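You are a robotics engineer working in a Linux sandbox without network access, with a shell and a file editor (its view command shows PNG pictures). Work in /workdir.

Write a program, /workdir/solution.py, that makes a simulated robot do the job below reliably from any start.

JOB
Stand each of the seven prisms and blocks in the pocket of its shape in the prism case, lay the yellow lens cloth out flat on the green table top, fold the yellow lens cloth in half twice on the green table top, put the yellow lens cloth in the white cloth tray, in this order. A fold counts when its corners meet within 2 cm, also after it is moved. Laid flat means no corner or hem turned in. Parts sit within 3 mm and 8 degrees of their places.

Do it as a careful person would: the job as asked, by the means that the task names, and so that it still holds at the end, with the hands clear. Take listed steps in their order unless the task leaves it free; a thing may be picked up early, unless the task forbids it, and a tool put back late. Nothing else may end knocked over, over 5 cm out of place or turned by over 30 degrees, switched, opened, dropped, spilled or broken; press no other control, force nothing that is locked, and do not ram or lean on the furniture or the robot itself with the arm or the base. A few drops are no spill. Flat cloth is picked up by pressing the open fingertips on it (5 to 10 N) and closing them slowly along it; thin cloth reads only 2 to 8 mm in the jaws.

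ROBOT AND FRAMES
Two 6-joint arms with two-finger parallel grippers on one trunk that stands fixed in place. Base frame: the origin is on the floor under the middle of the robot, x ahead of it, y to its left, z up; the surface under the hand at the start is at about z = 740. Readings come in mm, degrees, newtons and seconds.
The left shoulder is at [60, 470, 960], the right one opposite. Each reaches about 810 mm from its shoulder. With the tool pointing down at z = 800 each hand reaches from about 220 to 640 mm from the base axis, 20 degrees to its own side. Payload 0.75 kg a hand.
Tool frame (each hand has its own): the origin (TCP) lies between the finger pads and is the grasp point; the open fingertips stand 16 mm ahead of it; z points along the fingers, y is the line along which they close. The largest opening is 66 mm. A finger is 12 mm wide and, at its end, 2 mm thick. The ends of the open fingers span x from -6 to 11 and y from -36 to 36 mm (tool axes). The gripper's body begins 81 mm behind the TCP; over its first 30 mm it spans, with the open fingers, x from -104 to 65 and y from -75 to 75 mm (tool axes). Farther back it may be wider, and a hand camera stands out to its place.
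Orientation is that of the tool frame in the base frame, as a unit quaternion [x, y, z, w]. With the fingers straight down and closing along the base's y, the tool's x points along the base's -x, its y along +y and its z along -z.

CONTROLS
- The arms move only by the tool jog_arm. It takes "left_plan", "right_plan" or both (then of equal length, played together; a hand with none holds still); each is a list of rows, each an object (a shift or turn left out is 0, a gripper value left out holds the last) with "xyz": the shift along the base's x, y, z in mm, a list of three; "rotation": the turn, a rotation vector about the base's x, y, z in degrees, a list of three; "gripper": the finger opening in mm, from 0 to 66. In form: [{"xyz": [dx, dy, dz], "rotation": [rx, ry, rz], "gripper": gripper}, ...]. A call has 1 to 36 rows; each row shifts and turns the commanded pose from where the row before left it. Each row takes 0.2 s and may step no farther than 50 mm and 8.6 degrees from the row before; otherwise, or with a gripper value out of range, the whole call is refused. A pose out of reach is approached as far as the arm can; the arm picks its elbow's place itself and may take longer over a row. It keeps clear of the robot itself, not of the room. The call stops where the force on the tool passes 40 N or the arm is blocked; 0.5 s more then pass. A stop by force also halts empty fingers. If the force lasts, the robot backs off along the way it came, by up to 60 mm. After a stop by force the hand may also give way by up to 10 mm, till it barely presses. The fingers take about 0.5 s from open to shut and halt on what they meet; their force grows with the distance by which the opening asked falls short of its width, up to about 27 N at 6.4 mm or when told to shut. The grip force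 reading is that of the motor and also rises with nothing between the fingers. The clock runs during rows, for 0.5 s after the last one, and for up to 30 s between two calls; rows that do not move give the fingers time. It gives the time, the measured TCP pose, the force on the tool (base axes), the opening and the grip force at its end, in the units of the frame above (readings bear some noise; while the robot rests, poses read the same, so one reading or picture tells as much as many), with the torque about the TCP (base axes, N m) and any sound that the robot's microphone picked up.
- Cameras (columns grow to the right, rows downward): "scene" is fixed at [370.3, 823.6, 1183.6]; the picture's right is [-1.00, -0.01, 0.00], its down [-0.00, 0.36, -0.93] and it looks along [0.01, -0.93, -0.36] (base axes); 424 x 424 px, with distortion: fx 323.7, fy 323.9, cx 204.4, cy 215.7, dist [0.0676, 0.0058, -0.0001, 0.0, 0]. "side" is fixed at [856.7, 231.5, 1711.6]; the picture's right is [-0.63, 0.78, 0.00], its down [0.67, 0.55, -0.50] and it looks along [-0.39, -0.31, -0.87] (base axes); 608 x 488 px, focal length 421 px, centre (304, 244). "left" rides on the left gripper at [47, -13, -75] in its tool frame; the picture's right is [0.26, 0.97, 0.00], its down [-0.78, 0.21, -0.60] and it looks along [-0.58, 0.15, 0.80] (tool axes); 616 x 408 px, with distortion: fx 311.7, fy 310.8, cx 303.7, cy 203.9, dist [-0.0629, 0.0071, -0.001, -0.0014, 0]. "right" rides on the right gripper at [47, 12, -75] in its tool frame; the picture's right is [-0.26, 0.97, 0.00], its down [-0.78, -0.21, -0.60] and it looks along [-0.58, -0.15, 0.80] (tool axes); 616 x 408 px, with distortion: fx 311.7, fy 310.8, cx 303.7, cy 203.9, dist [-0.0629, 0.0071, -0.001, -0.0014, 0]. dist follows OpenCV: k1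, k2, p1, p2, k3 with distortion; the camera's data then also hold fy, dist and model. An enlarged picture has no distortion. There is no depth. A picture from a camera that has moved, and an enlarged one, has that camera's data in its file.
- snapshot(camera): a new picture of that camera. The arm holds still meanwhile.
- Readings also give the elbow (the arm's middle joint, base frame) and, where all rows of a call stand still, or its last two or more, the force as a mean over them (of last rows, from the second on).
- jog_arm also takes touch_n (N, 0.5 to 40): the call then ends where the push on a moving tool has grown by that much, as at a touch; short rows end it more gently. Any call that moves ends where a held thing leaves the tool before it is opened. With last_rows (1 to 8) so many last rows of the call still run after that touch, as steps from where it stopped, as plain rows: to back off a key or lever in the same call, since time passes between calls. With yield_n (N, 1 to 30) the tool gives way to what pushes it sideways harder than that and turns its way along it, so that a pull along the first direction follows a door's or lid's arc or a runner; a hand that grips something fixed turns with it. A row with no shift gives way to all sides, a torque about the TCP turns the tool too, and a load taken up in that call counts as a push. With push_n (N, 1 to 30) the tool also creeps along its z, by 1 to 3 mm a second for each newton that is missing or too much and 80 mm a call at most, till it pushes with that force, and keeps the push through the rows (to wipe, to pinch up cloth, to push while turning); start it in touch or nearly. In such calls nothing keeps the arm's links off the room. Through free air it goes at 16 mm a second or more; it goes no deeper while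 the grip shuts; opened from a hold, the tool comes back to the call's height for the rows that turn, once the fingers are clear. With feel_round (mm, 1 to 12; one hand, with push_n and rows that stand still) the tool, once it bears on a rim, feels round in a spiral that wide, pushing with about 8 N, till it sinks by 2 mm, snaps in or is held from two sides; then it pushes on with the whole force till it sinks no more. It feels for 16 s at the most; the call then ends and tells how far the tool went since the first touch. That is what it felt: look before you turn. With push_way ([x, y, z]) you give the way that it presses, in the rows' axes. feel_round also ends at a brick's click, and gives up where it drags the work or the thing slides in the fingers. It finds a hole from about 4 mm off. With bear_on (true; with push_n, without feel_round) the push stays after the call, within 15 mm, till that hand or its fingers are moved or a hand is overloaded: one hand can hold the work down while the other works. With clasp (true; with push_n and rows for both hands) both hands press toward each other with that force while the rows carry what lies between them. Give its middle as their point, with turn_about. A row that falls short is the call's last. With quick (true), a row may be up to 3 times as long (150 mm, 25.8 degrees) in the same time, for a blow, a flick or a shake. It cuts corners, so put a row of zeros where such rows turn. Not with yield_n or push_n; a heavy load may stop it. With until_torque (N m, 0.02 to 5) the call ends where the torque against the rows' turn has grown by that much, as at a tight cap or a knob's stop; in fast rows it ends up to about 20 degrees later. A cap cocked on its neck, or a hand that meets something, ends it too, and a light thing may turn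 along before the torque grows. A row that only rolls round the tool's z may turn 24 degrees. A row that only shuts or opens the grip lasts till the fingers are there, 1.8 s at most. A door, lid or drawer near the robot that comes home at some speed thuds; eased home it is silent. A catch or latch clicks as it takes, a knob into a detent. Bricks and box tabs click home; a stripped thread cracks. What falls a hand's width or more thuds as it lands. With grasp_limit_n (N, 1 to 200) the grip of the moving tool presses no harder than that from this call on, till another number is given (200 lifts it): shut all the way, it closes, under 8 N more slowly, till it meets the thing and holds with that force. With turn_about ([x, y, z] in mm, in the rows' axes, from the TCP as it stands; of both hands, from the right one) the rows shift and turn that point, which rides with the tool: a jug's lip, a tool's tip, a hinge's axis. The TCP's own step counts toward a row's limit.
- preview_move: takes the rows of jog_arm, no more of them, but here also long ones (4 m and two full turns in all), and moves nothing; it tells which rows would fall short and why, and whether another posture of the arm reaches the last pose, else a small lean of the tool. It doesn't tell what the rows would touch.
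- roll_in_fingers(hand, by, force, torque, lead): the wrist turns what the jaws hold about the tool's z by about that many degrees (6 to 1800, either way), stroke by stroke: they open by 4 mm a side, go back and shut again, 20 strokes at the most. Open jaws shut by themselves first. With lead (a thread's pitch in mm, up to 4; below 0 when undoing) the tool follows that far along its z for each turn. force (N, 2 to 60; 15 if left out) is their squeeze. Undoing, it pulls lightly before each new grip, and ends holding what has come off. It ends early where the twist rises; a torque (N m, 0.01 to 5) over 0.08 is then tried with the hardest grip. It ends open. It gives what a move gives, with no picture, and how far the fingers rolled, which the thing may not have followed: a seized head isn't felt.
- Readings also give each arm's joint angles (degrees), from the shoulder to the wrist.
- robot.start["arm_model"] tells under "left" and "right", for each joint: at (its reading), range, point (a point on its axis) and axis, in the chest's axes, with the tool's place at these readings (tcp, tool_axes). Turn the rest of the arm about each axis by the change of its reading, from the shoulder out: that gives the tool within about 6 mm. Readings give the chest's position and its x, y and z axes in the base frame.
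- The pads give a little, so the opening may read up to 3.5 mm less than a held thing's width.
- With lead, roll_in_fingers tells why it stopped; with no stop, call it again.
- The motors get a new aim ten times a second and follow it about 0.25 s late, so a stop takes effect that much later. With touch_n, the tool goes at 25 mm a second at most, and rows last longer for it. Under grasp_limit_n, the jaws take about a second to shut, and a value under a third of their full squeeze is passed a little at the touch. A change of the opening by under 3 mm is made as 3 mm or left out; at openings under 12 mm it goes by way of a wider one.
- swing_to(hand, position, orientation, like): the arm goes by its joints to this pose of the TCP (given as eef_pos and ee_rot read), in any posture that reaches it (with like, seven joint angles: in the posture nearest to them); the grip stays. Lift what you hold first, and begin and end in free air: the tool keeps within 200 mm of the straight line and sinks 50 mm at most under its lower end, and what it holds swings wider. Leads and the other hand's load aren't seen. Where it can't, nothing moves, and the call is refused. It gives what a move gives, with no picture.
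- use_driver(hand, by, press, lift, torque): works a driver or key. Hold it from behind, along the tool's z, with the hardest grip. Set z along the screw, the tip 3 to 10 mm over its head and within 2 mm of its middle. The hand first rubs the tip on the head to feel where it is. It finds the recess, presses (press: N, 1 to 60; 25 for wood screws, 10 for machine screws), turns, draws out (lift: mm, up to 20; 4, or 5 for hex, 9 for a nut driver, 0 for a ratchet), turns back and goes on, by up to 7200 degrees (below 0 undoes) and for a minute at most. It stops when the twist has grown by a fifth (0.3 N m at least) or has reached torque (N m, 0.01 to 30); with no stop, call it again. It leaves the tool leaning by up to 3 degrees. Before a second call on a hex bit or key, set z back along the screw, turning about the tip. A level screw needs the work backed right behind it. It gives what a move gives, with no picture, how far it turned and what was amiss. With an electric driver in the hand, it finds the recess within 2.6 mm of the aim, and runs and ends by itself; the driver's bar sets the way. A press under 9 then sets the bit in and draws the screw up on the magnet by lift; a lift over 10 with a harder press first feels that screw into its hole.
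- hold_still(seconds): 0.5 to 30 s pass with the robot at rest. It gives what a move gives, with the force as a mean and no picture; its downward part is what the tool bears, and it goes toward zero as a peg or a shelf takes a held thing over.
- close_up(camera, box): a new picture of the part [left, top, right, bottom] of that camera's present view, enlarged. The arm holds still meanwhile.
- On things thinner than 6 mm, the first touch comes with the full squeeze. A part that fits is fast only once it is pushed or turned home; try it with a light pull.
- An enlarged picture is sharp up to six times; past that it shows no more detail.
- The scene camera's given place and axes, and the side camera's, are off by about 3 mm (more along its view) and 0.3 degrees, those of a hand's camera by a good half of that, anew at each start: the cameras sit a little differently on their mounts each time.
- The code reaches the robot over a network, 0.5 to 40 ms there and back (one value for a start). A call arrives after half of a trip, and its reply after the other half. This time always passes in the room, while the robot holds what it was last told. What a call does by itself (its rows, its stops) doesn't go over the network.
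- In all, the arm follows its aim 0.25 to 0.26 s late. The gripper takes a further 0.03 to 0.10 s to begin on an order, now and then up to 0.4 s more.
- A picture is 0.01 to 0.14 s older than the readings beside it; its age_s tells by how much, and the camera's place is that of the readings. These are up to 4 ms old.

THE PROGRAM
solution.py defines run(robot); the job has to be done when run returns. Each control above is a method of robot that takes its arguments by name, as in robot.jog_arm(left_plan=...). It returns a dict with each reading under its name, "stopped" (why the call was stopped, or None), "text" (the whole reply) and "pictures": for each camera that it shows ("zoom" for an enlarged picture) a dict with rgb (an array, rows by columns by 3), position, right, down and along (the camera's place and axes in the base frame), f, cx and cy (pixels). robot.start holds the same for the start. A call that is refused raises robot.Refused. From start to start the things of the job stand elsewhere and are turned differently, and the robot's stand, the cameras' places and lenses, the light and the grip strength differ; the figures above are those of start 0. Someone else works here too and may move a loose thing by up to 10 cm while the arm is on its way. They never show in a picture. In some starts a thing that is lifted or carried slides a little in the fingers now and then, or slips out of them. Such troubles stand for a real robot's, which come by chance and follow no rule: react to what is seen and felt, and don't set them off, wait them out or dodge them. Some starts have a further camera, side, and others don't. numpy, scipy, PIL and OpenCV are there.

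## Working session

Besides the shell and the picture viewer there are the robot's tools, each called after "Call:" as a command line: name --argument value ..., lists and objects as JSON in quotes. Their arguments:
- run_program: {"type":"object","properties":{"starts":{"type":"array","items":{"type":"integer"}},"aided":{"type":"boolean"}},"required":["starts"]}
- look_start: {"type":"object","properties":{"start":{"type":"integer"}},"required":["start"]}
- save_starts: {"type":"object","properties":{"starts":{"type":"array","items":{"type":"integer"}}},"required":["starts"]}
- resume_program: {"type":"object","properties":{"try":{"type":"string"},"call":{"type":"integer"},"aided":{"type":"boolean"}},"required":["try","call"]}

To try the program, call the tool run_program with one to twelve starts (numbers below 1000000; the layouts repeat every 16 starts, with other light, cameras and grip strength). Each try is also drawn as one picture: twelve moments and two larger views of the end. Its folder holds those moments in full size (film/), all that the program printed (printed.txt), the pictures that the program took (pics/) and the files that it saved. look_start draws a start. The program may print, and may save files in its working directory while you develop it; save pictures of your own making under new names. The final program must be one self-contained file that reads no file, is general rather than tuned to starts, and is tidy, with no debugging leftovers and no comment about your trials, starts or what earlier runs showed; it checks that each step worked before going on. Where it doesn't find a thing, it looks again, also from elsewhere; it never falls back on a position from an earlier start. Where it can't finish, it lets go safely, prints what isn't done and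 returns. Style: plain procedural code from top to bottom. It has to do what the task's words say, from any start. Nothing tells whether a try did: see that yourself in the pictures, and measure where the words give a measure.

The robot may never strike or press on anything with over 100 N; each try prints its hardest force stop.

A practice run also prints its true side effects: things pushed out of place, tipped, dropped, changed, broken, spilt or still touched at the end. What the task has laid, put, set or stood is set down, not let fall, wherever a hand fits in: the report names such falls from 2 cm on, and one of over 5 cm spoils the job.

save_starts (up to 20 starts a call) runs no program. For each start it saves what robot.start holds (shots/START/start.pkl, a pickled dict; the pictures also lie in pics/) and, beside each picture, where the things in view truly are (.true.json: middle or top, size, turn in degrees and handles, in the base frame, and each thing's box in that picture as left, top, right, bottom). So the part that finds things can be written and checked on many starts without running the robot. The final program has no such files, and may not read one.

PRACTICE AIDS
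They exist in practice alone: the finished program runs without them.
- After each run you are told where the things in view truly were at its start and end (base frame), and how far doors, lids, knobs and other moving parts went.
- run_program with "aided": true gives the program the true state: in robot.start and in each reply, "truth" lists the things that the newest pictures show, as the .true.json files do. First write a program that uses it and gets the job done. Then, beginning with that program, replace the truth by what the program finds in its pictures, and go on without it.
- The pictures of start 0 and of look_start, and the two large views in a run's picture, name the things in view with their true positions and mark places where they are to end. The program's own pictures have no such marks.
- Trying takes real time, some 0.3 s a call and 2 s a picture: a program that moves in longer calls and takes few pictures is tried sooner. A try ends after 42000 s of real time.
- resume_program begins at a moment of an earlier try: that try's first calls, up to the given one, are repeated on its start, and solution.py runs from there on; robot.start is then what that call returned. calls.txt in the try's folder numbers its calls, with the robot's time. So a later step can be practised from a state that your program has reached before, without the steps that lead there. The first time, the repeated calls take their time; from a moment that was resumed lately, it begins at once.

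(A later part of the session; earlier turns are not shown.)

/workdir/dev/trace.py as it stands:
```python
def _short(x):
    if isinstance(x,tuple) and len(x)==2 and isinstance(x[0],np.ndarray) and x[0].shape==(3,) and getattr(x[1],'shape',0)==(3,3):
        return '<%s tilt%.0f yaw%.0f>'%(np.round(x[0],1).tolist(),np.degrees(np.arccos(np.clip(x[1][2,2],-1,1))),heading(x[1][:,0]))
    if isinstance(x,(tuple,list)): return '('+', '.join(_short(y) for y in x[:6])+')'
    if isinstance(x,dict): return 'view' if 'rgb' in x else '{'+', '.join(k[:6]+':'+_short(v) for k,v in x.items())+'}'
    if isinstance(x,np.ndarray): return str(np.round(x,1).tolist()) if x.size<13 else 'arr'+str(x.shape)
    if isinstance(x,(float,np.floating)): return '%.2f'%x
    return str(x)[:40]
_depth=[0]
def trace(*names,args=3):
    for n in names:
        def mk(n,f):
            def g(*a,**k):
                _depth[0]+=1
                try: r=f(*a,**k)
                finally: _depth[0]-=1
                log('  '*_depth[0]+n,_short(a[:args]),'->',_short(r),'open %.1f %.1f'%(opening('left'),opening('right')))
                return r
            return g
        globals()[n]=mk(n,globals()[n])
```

View /workdir/v/a.png

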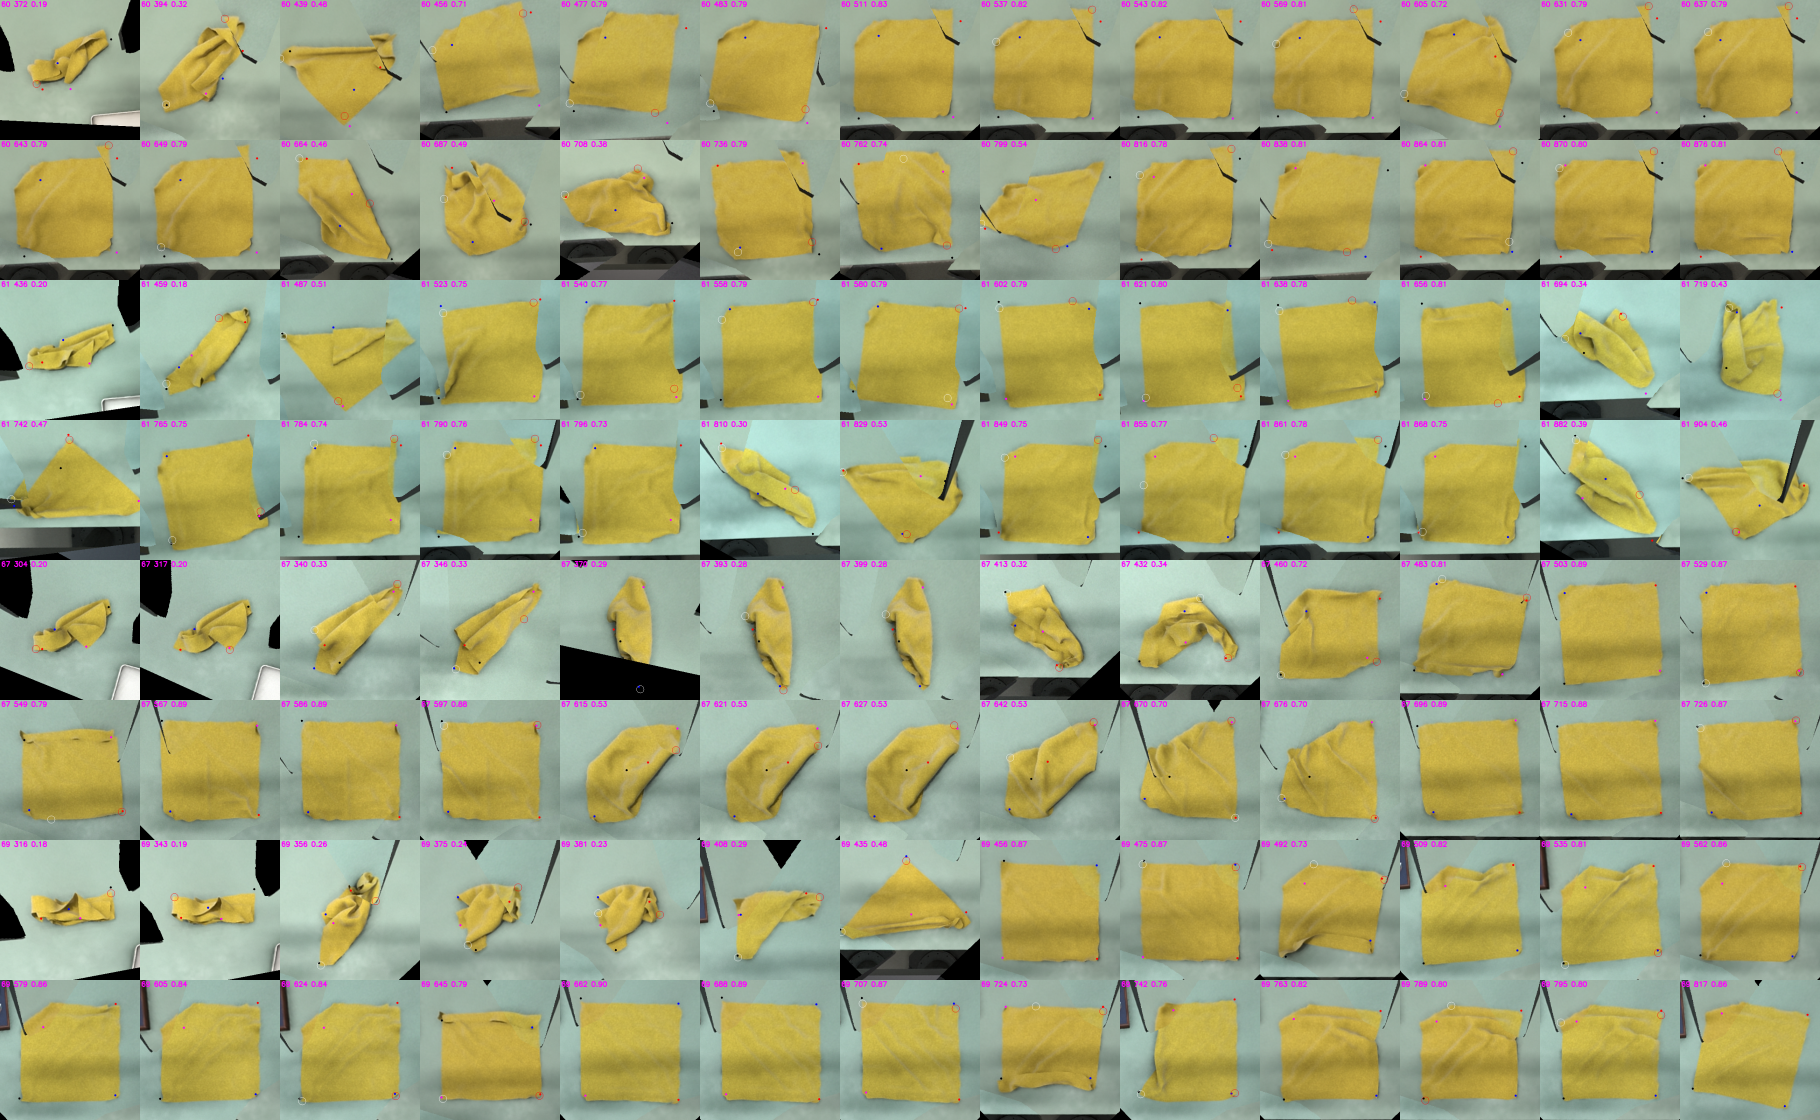

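```bash
cd /workdir && wc -l src/*.py dev/cj.py dev/full.py && cat dev/mk.sh && cat dev/full.py dev/cj.py
```

```text
   205 src/10_arm.py
   192 src/20_move.py
   133 src/30_see.py
   171 src/40_case.py
    76 src/45_calibrate.py
   209 src/50_prisms.py
   449 src/60_handle.py
   241 src/70_cloth.py
   342 src/80_fold.py
   155 src/85_spread.py
   348 src/87_folds.py
   122 src/88_job.py
    14 src/90_start.py
    56 dev/cj.py
     6 dev/full.py
  2719 total
#!/bin/bash
cd /workdir; cat src/*.py dev/hooks.py dev/trace.py "$@" > solution.py; python3 -m py_compile solution.py
trace('next_transfer','pick','set_down','put_aside','insert','check_seats','stand_prisms',args=1)
def main(robot):
    wake_up(robot); locate_case(); swing('right',rest('right'),grip=66.)
    calibrate_arm('left',['left']); print('prisms',stand_prisms(),world['readings']['clock'])
    swing('left',rest('left')); calibrate_arm('right',['left','right'])
    checkpoint('prisms'); clear_place(); checkpoint('cal'); cloth_job()
trace('calibrate_arm','pinch','lay_down','push_tray','trail','grab','drag','fold_once','fold_again','stow',args=0)
def TC(): return np.array(TRUTH['yellow lens cloth']['own_corners'])
def own():
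    t=TRUTH.get('yellow lens cloth'); return t and (np.array(t['own_corners']).astype(int).tolist(),t['lies_open'],t['top_z'])
_pw=plan_way
def plan_way(*a):
    r=_pw(*a)
    if r is None: log('NO PLAN',_short(list(a[0].values())[0]))
    return r
_sc=see_cloth
def see_cloth():
    world['tag']='watch'; o=_sc(); world['tag']=None
    if o is not None:
        sides,stray=shape_of(o,four_corners(o,0.)); log('SEE area',area_of(o)/9e4,sides.round(),stray,own())
    return o
_insp=inspect
def inspect(ch):
    world['tag']='hover'; r=_insp(ch); world['tag']=None
    log(' inspect',{h[0]:(w['corner']['at'].round().tolist(),r and r[h]['at'].round().tolist(),round(w['yaw']),w['lean'],round(w['cost'])) for h,w in ch.items()}); return r
_pc=press_and_close
def press_and_close(ch):
    T=TC() if TRUTH else np.zeros((4,3)); _pc(ch)
    for h,w in ch.items():
        d=np.linalg.norm(T[:,:2]-w['corner']['at'],axis=1); k=d.argmin(); R=turn(2,-w['corner']['inward']); c=lifted(w['corner']['at'],TABLE_Z)
        log('PINCH',h[0],w['kind'],int(w['depth']),'off %d lean %d ang %d r %d'%(wrap(w['yaw']+90-w['corner']['inward'],180),w['lean'],w['corner']['angle'],reach_to(h,c)),'k%d d%d z%d'%(k,d[k],T[k,2]-741),'open',opening(h),'touch',(R@(w.get('touch',c)-c))[:2].round(),'pin',(R@(tip(h)-c))[:2].round())
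PROBE=[True]
def probe(tag,hands):
    if not PROBE[0]: return
    world['tag']='film:'+tag
    for h in hands: look(h)
    if tag!='look': look('scene',box_corners(lifted(TC().mean(0),770),[130,160,40]))
    world['tag']='film:look' if tag=='look' else None
    if tag!='look': log('  probe',tag,TC().astype(int).tolist(),{h[0]:(tip(h).round().astype(int).tolist(),opening(h)) for h in hands})
_disp=displacement
def displacement(*a):
    world['tag']=None; r=_disp(*a); VIEWS[-1]['fit']=(a[0],apply(r[0],a[0])); log('   true',TC().astype(int).tolist()); return r
def result(tag):
    if not TRUTH: return
    T=TC(); D=np.linalg.norm(T[:,None]-T[None],axis=2); VIEWS[-1]['result']=tag
    log('RES',tag,'max %.0f'%D.max(),['%d/%d: %+.0f %+.0f %+.0f'%(i,j,*(T[i]-T[j])) for i in range(4) for j in range(i) if D[i,j]<80])
def prepare(robot):
    wake_up(robot); locate_case(); swing('right',rest('right'),grip=66.)
    calibrate_arm('left',['left']); swing('left',rest('left')); calibrate_arm('right',['left','right'])
    for n in OUTLINES:
        if n in TRUTH: world['loose'][n]=(np.array(TRUTH[n]['centre']),np.eye(3))
    clear_place(); checkpoint('cal')
def cloth_job(f=None):
    r=(f or fold_and_stow)(); log('FAILED',r); print(r)
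    if r: put_down(world['place'])
    if not r and abs(world['pushed'][1])>15: see_tray(); shift_tray(-world['pushed']); log('pushed',world['pushed'])
    result('end')
def run(robot): dev_run(robot,main)
_meas=measures
def measures(quad,outline,depth,length):
    r=_meas(quad,outline,depth,length); T=TC(); D=np.sort(np.linalg.norm(T[:,None]-T[None],axis=2),axis=1)
    worst=D[:,1].max() if length>200 else D.max(); log('   verdict',r,'true %.0f'%worst); return r or worst<40
```

```bash
cd /workdir && cat src/10_arm.py src/20_move.py
```

```text
"""Stand seven prisms in their case, then spread a lens cloth, fold it twice and put it in its tray.

All lengths are in mm and all angles in degrees. A pose is a pair (position, rotation matrix).
"""
import itertools

import cv2
import numpy as np
from scipy import ndimage
from scipy.optimize import least_squares, linear_sum_assignment
from scipy.spatial import cKDTree
from scipy.spatial.transform import Rotation

HANDS = ("left", "right")
TABLE_Z = 740.0
UP = np.array([0.0, 0.0, 1.0])

# What the program knows at the moment: the robot, its last readings, and a record for each arm.
world = {}


# ---------------------------------------------------------------- geometry

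def unit(v):
    v = np.asarray(v, float)
    return v / (np.linalg.norm(v, axis=-1, keepdims=True) + 1e-12)


def turn(axis, angle):
    """Rotation matrix about the base axis 0, 1 or 2."""
    c, s = np.cos(np.radians(angle)), np.sin(np.radians(angle))
    i, j = (axis + 1) % 3, (axis + 2) % 3
    R = np.eye(3)
    R[i, i] = R[j, j] = c
    R[j, i], R[i, j] = s, -s
    return R


def to_matrix(rotvec):
    return cv2.Rodrigues(np.radians(np.asarray(rotvec, float)))[0]


def to_rotvec(R):
    return Rotation.from_matrix(R).as_rotvec(degrees=True)


def heading(v):
    return float(np.degrees(np.arctan2(v[1], v[0])))


def bearing(angle):
    return np.array([np.cos(np.radians(angle)), np.sin(np.radians(angle)), 0.0])


def wrap(angle, period=360.0):
    return (angle + period / 2) % period - period / 2


def lifted(xy, z):
    return np.array([xy[0], xy[1], z], float)


def pointing(yaw, lean=0.0):
    """Fingers down, leaning by `lean` toward the heading `yaw`, and closing across that heading."""
    return turn(2, yaw) @ turn(1, 180.0 - lean)


def compose(a, b):
    return a[0] + a[1] @ b[0], a[1] @ b[1]


def inverse(a):
    return -a[1].T @ a[0], a[1].T


def apply(pose, points):
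    return np.asarray(points, float) @ pose[1].T + pose[0]


def blend(a, b, t):
    return a[0] + t * (b[0] - a[0]), to_matrix(t * to_rotvec(b[1] @ a[1].T)) @ a[1]


def gap(a, b):
    """Distance and angle between two poses."""
    return float(np.linalg.norm(a[0] - b[0])), float(np.linalg.norm(to_rotvec(a[1] @ b[1].T)))


# ---------------------------------------------------------------- the arms' kinematics

UPPER_ARM, ELBOW_SET, FOREARM, HAND_LENGTH = 305.9, 11.22, 299.9, 199.8
JOINTS = [0, 1, 3, 4, 5, 6]
JOINT_LOW = np.array([-175.0, -104.0, 25.0, -175.0, -105.0, -175.0])
JOINT_HIGH = np.array([175.0, 70.0, 178.0, 175.0, 126.0, 175.0])
SENSE = {"left": np.array([-1, 1, 1, -1, 1, -1.0]), "right": np.ones(6)}
TOOL_AXES = turn(1, 90.0)
USUAL_WRIST = np.array([0.0, 0.0, 0.0, 0.0, 90.0, 0.0])


def chain(hand, q):
    """Tool pose, elbow and wrist of the ideal arm at the joint angles q."""
    q = q * SENSE[hand]
    waist = turn(2, q[0])
    elbow = world[hand]["shoulder"] + waist @ turn(1, q[1] + ELBOW_SET)[:, 2] * UPPER_ARM
    forearm = waist @ turn(1, q[1] + q[2] - 90.0)
    wrist = elbow + forearm[:, 0] * FOREARM
    R = forearm @ turn(0, q[3]) @ turn(1, q[4]) @ turn(0, q[5]) @ TOOL_AXES
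    return (wrist + R[:, 2] * HAND_LENGTH, R), elbow, wrist


def ideal_joints(hand, pose, near):
    """Joint angles of the ideal arm for a pose, with the wrist's posture nearest to `near`; None beyond reach."""
    d = pose[0] - pose[1][:, 2] * HAND_LENGTH - world[hand]["shoulder"]
    span, rise = np.linalg.norm(d), np.degrees(np.arctan2(d[2], np.hypot(d[0], d[1])))
    if not 60.0 < span < UPPER_ARM + FOREARM - 0.5:
        return None
    at_shoulder = np.degrees(np.arccos((UPPER_ARM ** 2 + span ** 2 - FOREARM ** 2) / (2 * UPPER_ARM * span)))
    at_wrist = np.degrees(np.arccos((FOREARM ** 2 + span ** 2 - UPPER_ARM ** 2) / (2 * FOREARM * span)))
    waist, shoulder, pitch = heading(d), 90.0 - rise - at_shoulder - ELBOW_SET, at_wrist - rise
    W = (turn(2, waist) @ turn(1, pitch)).T @ pose[1] @ TOOL_AXES.T
    bend = np.degrees(np.arccos(np.clip(W[0, 0], -1, 1)))
    roll, spin = heading([-W[2, 0], W[1, 0]]), heading([W[0, 2], W[0, 1]])
    options = [np.array([waist, shoulder, pitch + 90.0 - shoulder, *w]) * SENSE[hand]
               for w in ((roll, bend, spin), (wrap(roll + 180.0), -bend, wrap(spin + 180.0)))]
    return min(options, key=lambda q: np.abs(q - near)[3:5].sum())


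def gravity_load(hand, q):
    """Rough torque of the arm's weight on each joint, in N m."""
    (_, R), elbow, wrist = chain(hand, q)
    shoulder, waist = world[hand]["shoulder"], q[0] * SENSE[hand][0]
    out, along = bearing(waist), unit(wrist - elbow)
    hand_centre = wrist + 90.0 * R[:, 2] - 15.0 * R[:, 0]
    moment = np.cross(hand_centre - wrist, -UP) * 0.009
    pitch_axis = to_matrix(along * q[3] * SENSE[hand][3]) @ bearing(waist + 90.0)
    at_elbow = ((hand_centre - elbow) * 0.009 + (wrist - elbow) * 0.0035) @ out
    at_shoulder = at_elbow + (elbow - shoulder) @ out * 0.020
    return np.array([0.0, at_shoulder, at_elbow, moment @ along, moment @ pitch_axis, moment @ R[:, 2]]) * SENSE[hand]


# The calibration of an arm: joint zeros, joint flex, shift and tilt of its foot, shift and tilt of its camera.
ZEROS, FLEX, FOOT_SHIFT, FOOT_TILT, LENS_SHIFT, LENS_TILT = (
    slice(0, 6), slice(6, 12), slice(12, 15), slice(15, 18), slice(18, 21), slice(21, 24))
CALIBRATION_SPREAD = np.array([1.0, 0.8, 0.8, 3.0, 2.0, 3.0] + [0.01, 0.06, 0.1, 0.5, 0.5, 0.01]
                              + [1.0] * 3 + [0.3] * 3 + [2.0] * 3 + [0.2] * 3)


def foot_pose(hand, calibration):
    R, shoulder = to_matrix(calibration[FOOT_TILT]), world[hand]["shoulder"]
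    return shoulder - R @ shoulder + calibration[FOOT_SHIFT], R


def tool_at(hand, q, calibration=None, load=None):
    """Where the tool truly is when the joints read q."""
    c = world[hand]["calibration"] if calibration is None else calibration
    load = gravity_load(hand, q) if load is None else load
    return compose(foot_pose(hand, c), chain(hand, q + c[ZEROS] + c[FLEX] * load)[0])


def camera_mount(hand, calibration=None):
    c = world[hand]["calibration"] if calibration is None else calibration
    position, R = world[hand]["mount"]
    return position + c[LENS_SHIFT], to_matrix(c[LENS_TILT]) @ R


def joints_for(hand, pose, near=None, margin=2.0):
    """Joint readings that truly bring the tool to a pose; None if it is out of reach."""
    c = world[hand]["calibration"]
    near = world[hand]["q"] if near is None else near
    q = ideal_joints(hand, compose(inverse(foot_pose(hand, c)), pose), near + c[ZEROS])
    if q is None:
        return None
    q = q - c[ZEROS] - c[FLEX] * gravity_load(hand, q - c[ZEROS])
    room = np.array([1.0, 1.0, 4.0, 3.0, 2.0, 3.0]) * margin
    return q if np.all((q > JOINT_LOW + room) & (q < JOINT_HIGH - room)) else None


def posture_for(hand, pose, margin=2.0):
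    """Joints for a pose with the wrist bent the usual way and clear of its straight position; else None."""
    q = joints_for(hand, pose, USUAL_WRIST, margin)
    return q if q is not None and q[4] > 14.0 and abs(q[3]) < 110.0 else None


def tool(hand):
    return tool_at(hand, world[hand]["q"])


def opening(hand):
    return world["readings"][hand + "_opening"]


def read_joints(hand, readings):
    """Joint angles, sharpened with the finer readings of the elbow and the tool."""
    q = np.array(readings[hand + "_joint angles"], float)[JOINTS]
    R = Rotation.from_quat(readings[hand + "_ee_rot"]).as_matrix()

    def misfit(x):
        (position, axes), elbow, _ = chain(hand, x)
        twist = axes @ R.T
        return np.r_[(x - q) / 0.04, (position - readings[hand + "_eef_pos"]) / 0.15,
                     (elbow - readings[hand + "_elbow"]) / 0.2, (twist - twist.T)[[2, 0, 1], [1, 2, 0]] / 0.0016]

    r = misfit(q)
    slope = np.array([(misfit(q + 0.01 * e) - r) / 0.01 for e in np.eye(6)]).T
    return q - np.linalg.lstsq(slope, r, rcond=None)[0]


# ---------------------------------------------------------------- moving the arms

# A joint rests short of its command: its weight sags it, and friction holds it anywhere in a band.
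# An arm's "slack" tells where in that band each joint is, from -1 to 1.
SAG = np.array([0.0, 0.17, 0.125, 0.5, 0.6, 0.0])
BAND = np.array([0.15, 0.50, 0.48, 0.12, 0.20, 0.15])
BAND_PER_LOAD = np.array([0.0, 0.09, 0.0, 0.0, 0.0, 0.0])


def friction_band(hand, q):
    return BAND + BAND_PER_LOAD * np.abs(gravity_load(hand, q))


def command_for(hand, q, slack):
    return q - SAG * gravity_load(hand, q) + slack * friction_band(hand, q)


def take_readings(reply, commands=None):
    """Note a reply; `commands` holds the last joint command of each hand that was moved."""
    world["readings"] = reply
    for hand in HANDS:
        arm = world[hand]
        q = read_joints(hand, reply)
        if commands and hand in commands:
            command = q if reply["stopped"] else commands[hand]
            slack = (command - command_for(hand, q, 0.0)) / friction_band(hand, q)
            arm["slack"] = np.clip(slack, -1.0, 1.0)
        arm["q"] = q
    return reply


def rows_along(hand, path):
    """The rows that lead the joints through `path`, and the last joint command."""
    arm = world[hand]
    q, slack = arm["q"], arm["slack"]
    command = command_for(hand, q, slack)
    pose, rows = chain(hand, command)[0], []
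    for target in path:
        moving = np.abs(target - q) > 0.03
        slack, q = np.where(moving, np.sign(target - q), slack), np.where(moving, target, q)
        command = command_for(hand, target, slack)
        ahead = chain(hand, command)[0]
        rows.append({"xyz": ahead[0] - pose[0], "rotation": to_rotvec(ahead[1] @ pose[1].T)})
        pose = ahead
    return rows, command


def within_row_limits(rows):
    """Carry what exceeds a row's limits over to the next row."""
    shift, twist, result = np.zeros(3), np.eye(3), []
    for row in rows:
        shift, twist = shift + row["xyz"], to_matrix(row["rotation"]) @ twist
        step = shift * min(1.0, 49.0 / (np.linalg.norm(shift) + 1e-9))
        rotvec = to_rotvec(twist)
        rotvec *= min(1.0, 8.5 / (np.linalg.norm(rotvec) + 1e-9))
        shift, twist = shift - step, twist @ to_matrix(-rotvec)
        result.append(dict(row, xyz=step.tolist(), rotation=rotvec.tolist()))
    return result


def follow(paths, grips=None, **options):
    """Lead one or both hands through joint paths of equal length; `grips` gives openings row by row."""
    count = len(next(iter(paths.values())))
    for first in range(0, count, 36):
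        plans, commands = {}, {}
        for hand, path in paths.items():
            rows, commands[hand] = rows_along(hand, path[first:first + 36])
            for row, grip in zip(rows, (grips or {}).get(hand, [])[first:first + 36]):
                row["gripper"] = float(np.clip(grip, 0.0, 66.0))
            plans[hand + "_plan"] = within_row_limits(rows)
        reply = take_readings(world["robot"].jog_arm(**plans, **options), commands)
        if reply["stopped"]:
            return False
    return True


def pace(tracks, speed):
    """Rows for dense joint tracks of equal length: at most `speed` mm a row, easing in and out."""
    effort = 0.0
    for hand, track in tracks.items():
        poses = [chain(hand, q)[0] for q in track]
        steps = np.array([gap(a, b) for a, b in zip(poses, poses[1:])])
        swing = np.abs(np.diff(track, axis=0)).max(axis=1)
        effort = np.maximum(effort, np.max([steps[:, 0] / speed, steps[:, 1] / 7.0, swing / 12.0], axis=0))
    marks = np.r_[0.0, np.cumsum(effort + 1e-9)]
    count = int(np.ceil(marks[-1])) + (2 if marks[-1] > 1.0 else 1 if marks[-1] > 0.3 else 0)
    weights = np.minimum(np.minimum(np.arange(1, count + 1) / 2.0, np.arange(count, 0, -1) / 2.5), 1.0)
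    at = np.cumsum(weights) / weights.sum() * marks[-1]
    return {hand: np.array([np.interp(at, marks, joint) for joint in np.array(track).T]).T
            for hand, track in tracks.items()}


def straight_track(hand, poses, q=None, steps=8):
    """Joints along straight lines through `poses`, from q on; None where the arm cannot follow them."""
    track = [world[hand]["q"] if q is None else q]
    for goal in poses:
        origin = tool_at(hand, track[-1])
        for t in np.arange(1, steps + 1) / steps:
            ahead = joints_for(hand, blend(origin, goal, t), track[-1], margin=0.5)
            if ahead is None or np.abs(ahead - track[-1]).max() > 60.0:
                return None
            track.append(ahead)
    return np.array(track)


def move(goals, speed=30.0, grips=None, **options):
    """Move hands in straight lines through their lists of poses. Tells whether they got through."""
    tracks = {hand: straight_track(hand, poses) for hand, poses in goals.items()}
    if any(track is None for track in tracks.values()):
        return False
    return follow(pace(tracks, speed), {hand: [grip] for hand, grip in (grips or {}).items()}, **options)


def settle(goals, tolerance=1.0, tries=3):
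    """Bring hands to their poses, correcting until they are within `tolerance`."""
    for _ in range(tries):
        off = {hand: [pose] for hand, pose in goals.items()
               if np.max(np.array(gap(tool(hand), pose)) / [1.0, 0.6]) > tolerance}
        if not off or not move(off, speed=15.0):
            break
    return all(gap(tool(hand), pose)[0] < 3.0 * tolerance for hand, pose in goals.items())


def set_grips(grips, rows=1, **options):
    """Open or shut fingers, evenly over some rows, with the arms at rest."""
    plans = {hand + "_plan": [{"gripper": float(np.clip(g, 0.0, 66.0))}
                              for g in np.linspace(opening(hand), grip, rows + 1)[1:]]
             for hand, grip in grips.items()}
    return take_readings(world["robot"].jog_arm(**plans, **options))


# A finger's sections in the tool frame: z, least and greatest x, and its inner and outer y from the pad.
FINGER = np.array([[-75.0, -25, 23, 5, 28], [-51, -36, 27, 4, 28], [-34, -29, 13, 3, 24], [16, -7, 5.5, 0, 2.5]])
# The rest of the hand as boxes (middle and half size): rail, camera, housing and wrist.
BODY = np.array([[[0, 0, -95], [33, 77, 16]], [[42, 0, -89], [23, 25, 11]],
                 [[-75, 0, -118], [40, 27, 22]], [[0, 0, -175], [42, 45, 65]]], float)


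def box_corners(centre, half):
    return np.asarray(centre, float) + np.array(list(itertools.product((-1, 1), repeat=3))) * half


def finger_corners(section, gape, side):
    z, x_low, x_high, y_in, y_out = section
    return np.array([[x, side * (gape / 2 + y), z] for x in (x_low, x_high) for y in (y_in, y_out)])


BODY_CORNERS = np.concatenate([box_corners(*box) for box in BODY])


def lowest_point(pose, gape=66.0, load=()):
    """Height of the lowest point of the hand and of the points `load` (tool frame) that it carries."""
    fingers = [finger_corners(section, gape, side) for section in FINGER for side in (-1, 1)]
    return apply(pose, np.concatenate([BODY_CORNERS, *fingers, np.reshape(load, (-1, 3))]))[:, 2].min()


def clearance(pose, gape, points):
    """Distance from the hand, with the space between its fingers, to the nearest of some points."""
    local = apply(inverse(pose), np.reshape(points, (-1, 3)))
    x, y, z = local.T
    x_low, x_high, _, y_out = (np.interp(z, FINGER[:, 0], column) for column in FINGER[:, 1:].T)
    beyond = [np.c_[np.maximum(x_low - x, x - x_high), np.abs(y) - gape / 2 - y_out, np.abs(z + 30.0) - 46.0]]
    beyond += [np.abs(local - middle) - half for middle, half in BODY]
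    return min(np.linalg.norm(part.clip(0), axis=1).min(initial=np.inf) for part in beyond)


def swing_track(hand, goal, floor, load):
    """Joints from here to the joints `goal`, arched to keep the hand above `floor`; a load is kept at that height."""
    track = np.linspace(world[hand]["q"], goal, 25)
    ends = [lowest_point(tool_at(hand, q), load=load) for q in track[[0, -1]]]
    for k, way in enumerate(track[1:-1], 1):
        least = min(floor, ends[0] + 25.0 * k, ends[1] + 25.0 * (24 - k))
        most = max(floor, ends[0] - 10.0 * k, ends[1] - 10.0 * (24 - k)) if len(load) else np.inf
        for _ in range(6):
            pose = tool_at(hand, way)
            height = lowest_point(pose, load=load)
            lack = np.clip(height, least, most) - height
            if abs(lack) < 1.0:
                break
            way[1] -= np.degrees(lack / max(np.linalg.norm((pose[0] - world[hand]["shoulder"])[:2]), 250.0))
    return track


def swing(hand, goal, floor=TABLE_Z + 70.0, speed=45.0, grip=None, load=()):
    """Take a hand through free air to the joints `goal`. Tells whether it arrived."""
    for _ in range(2):
        follow(pace({hand: swing_track(hand, goal, floor, load)}, speed), None if grip is None else {hand: [grip]})
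        if gap(tool(hand), tool_at(hand, goal))[0] < 15.0 and np.abs(world[hand]["q"] - goal).max() < 25.0:
            return True
    return False
```

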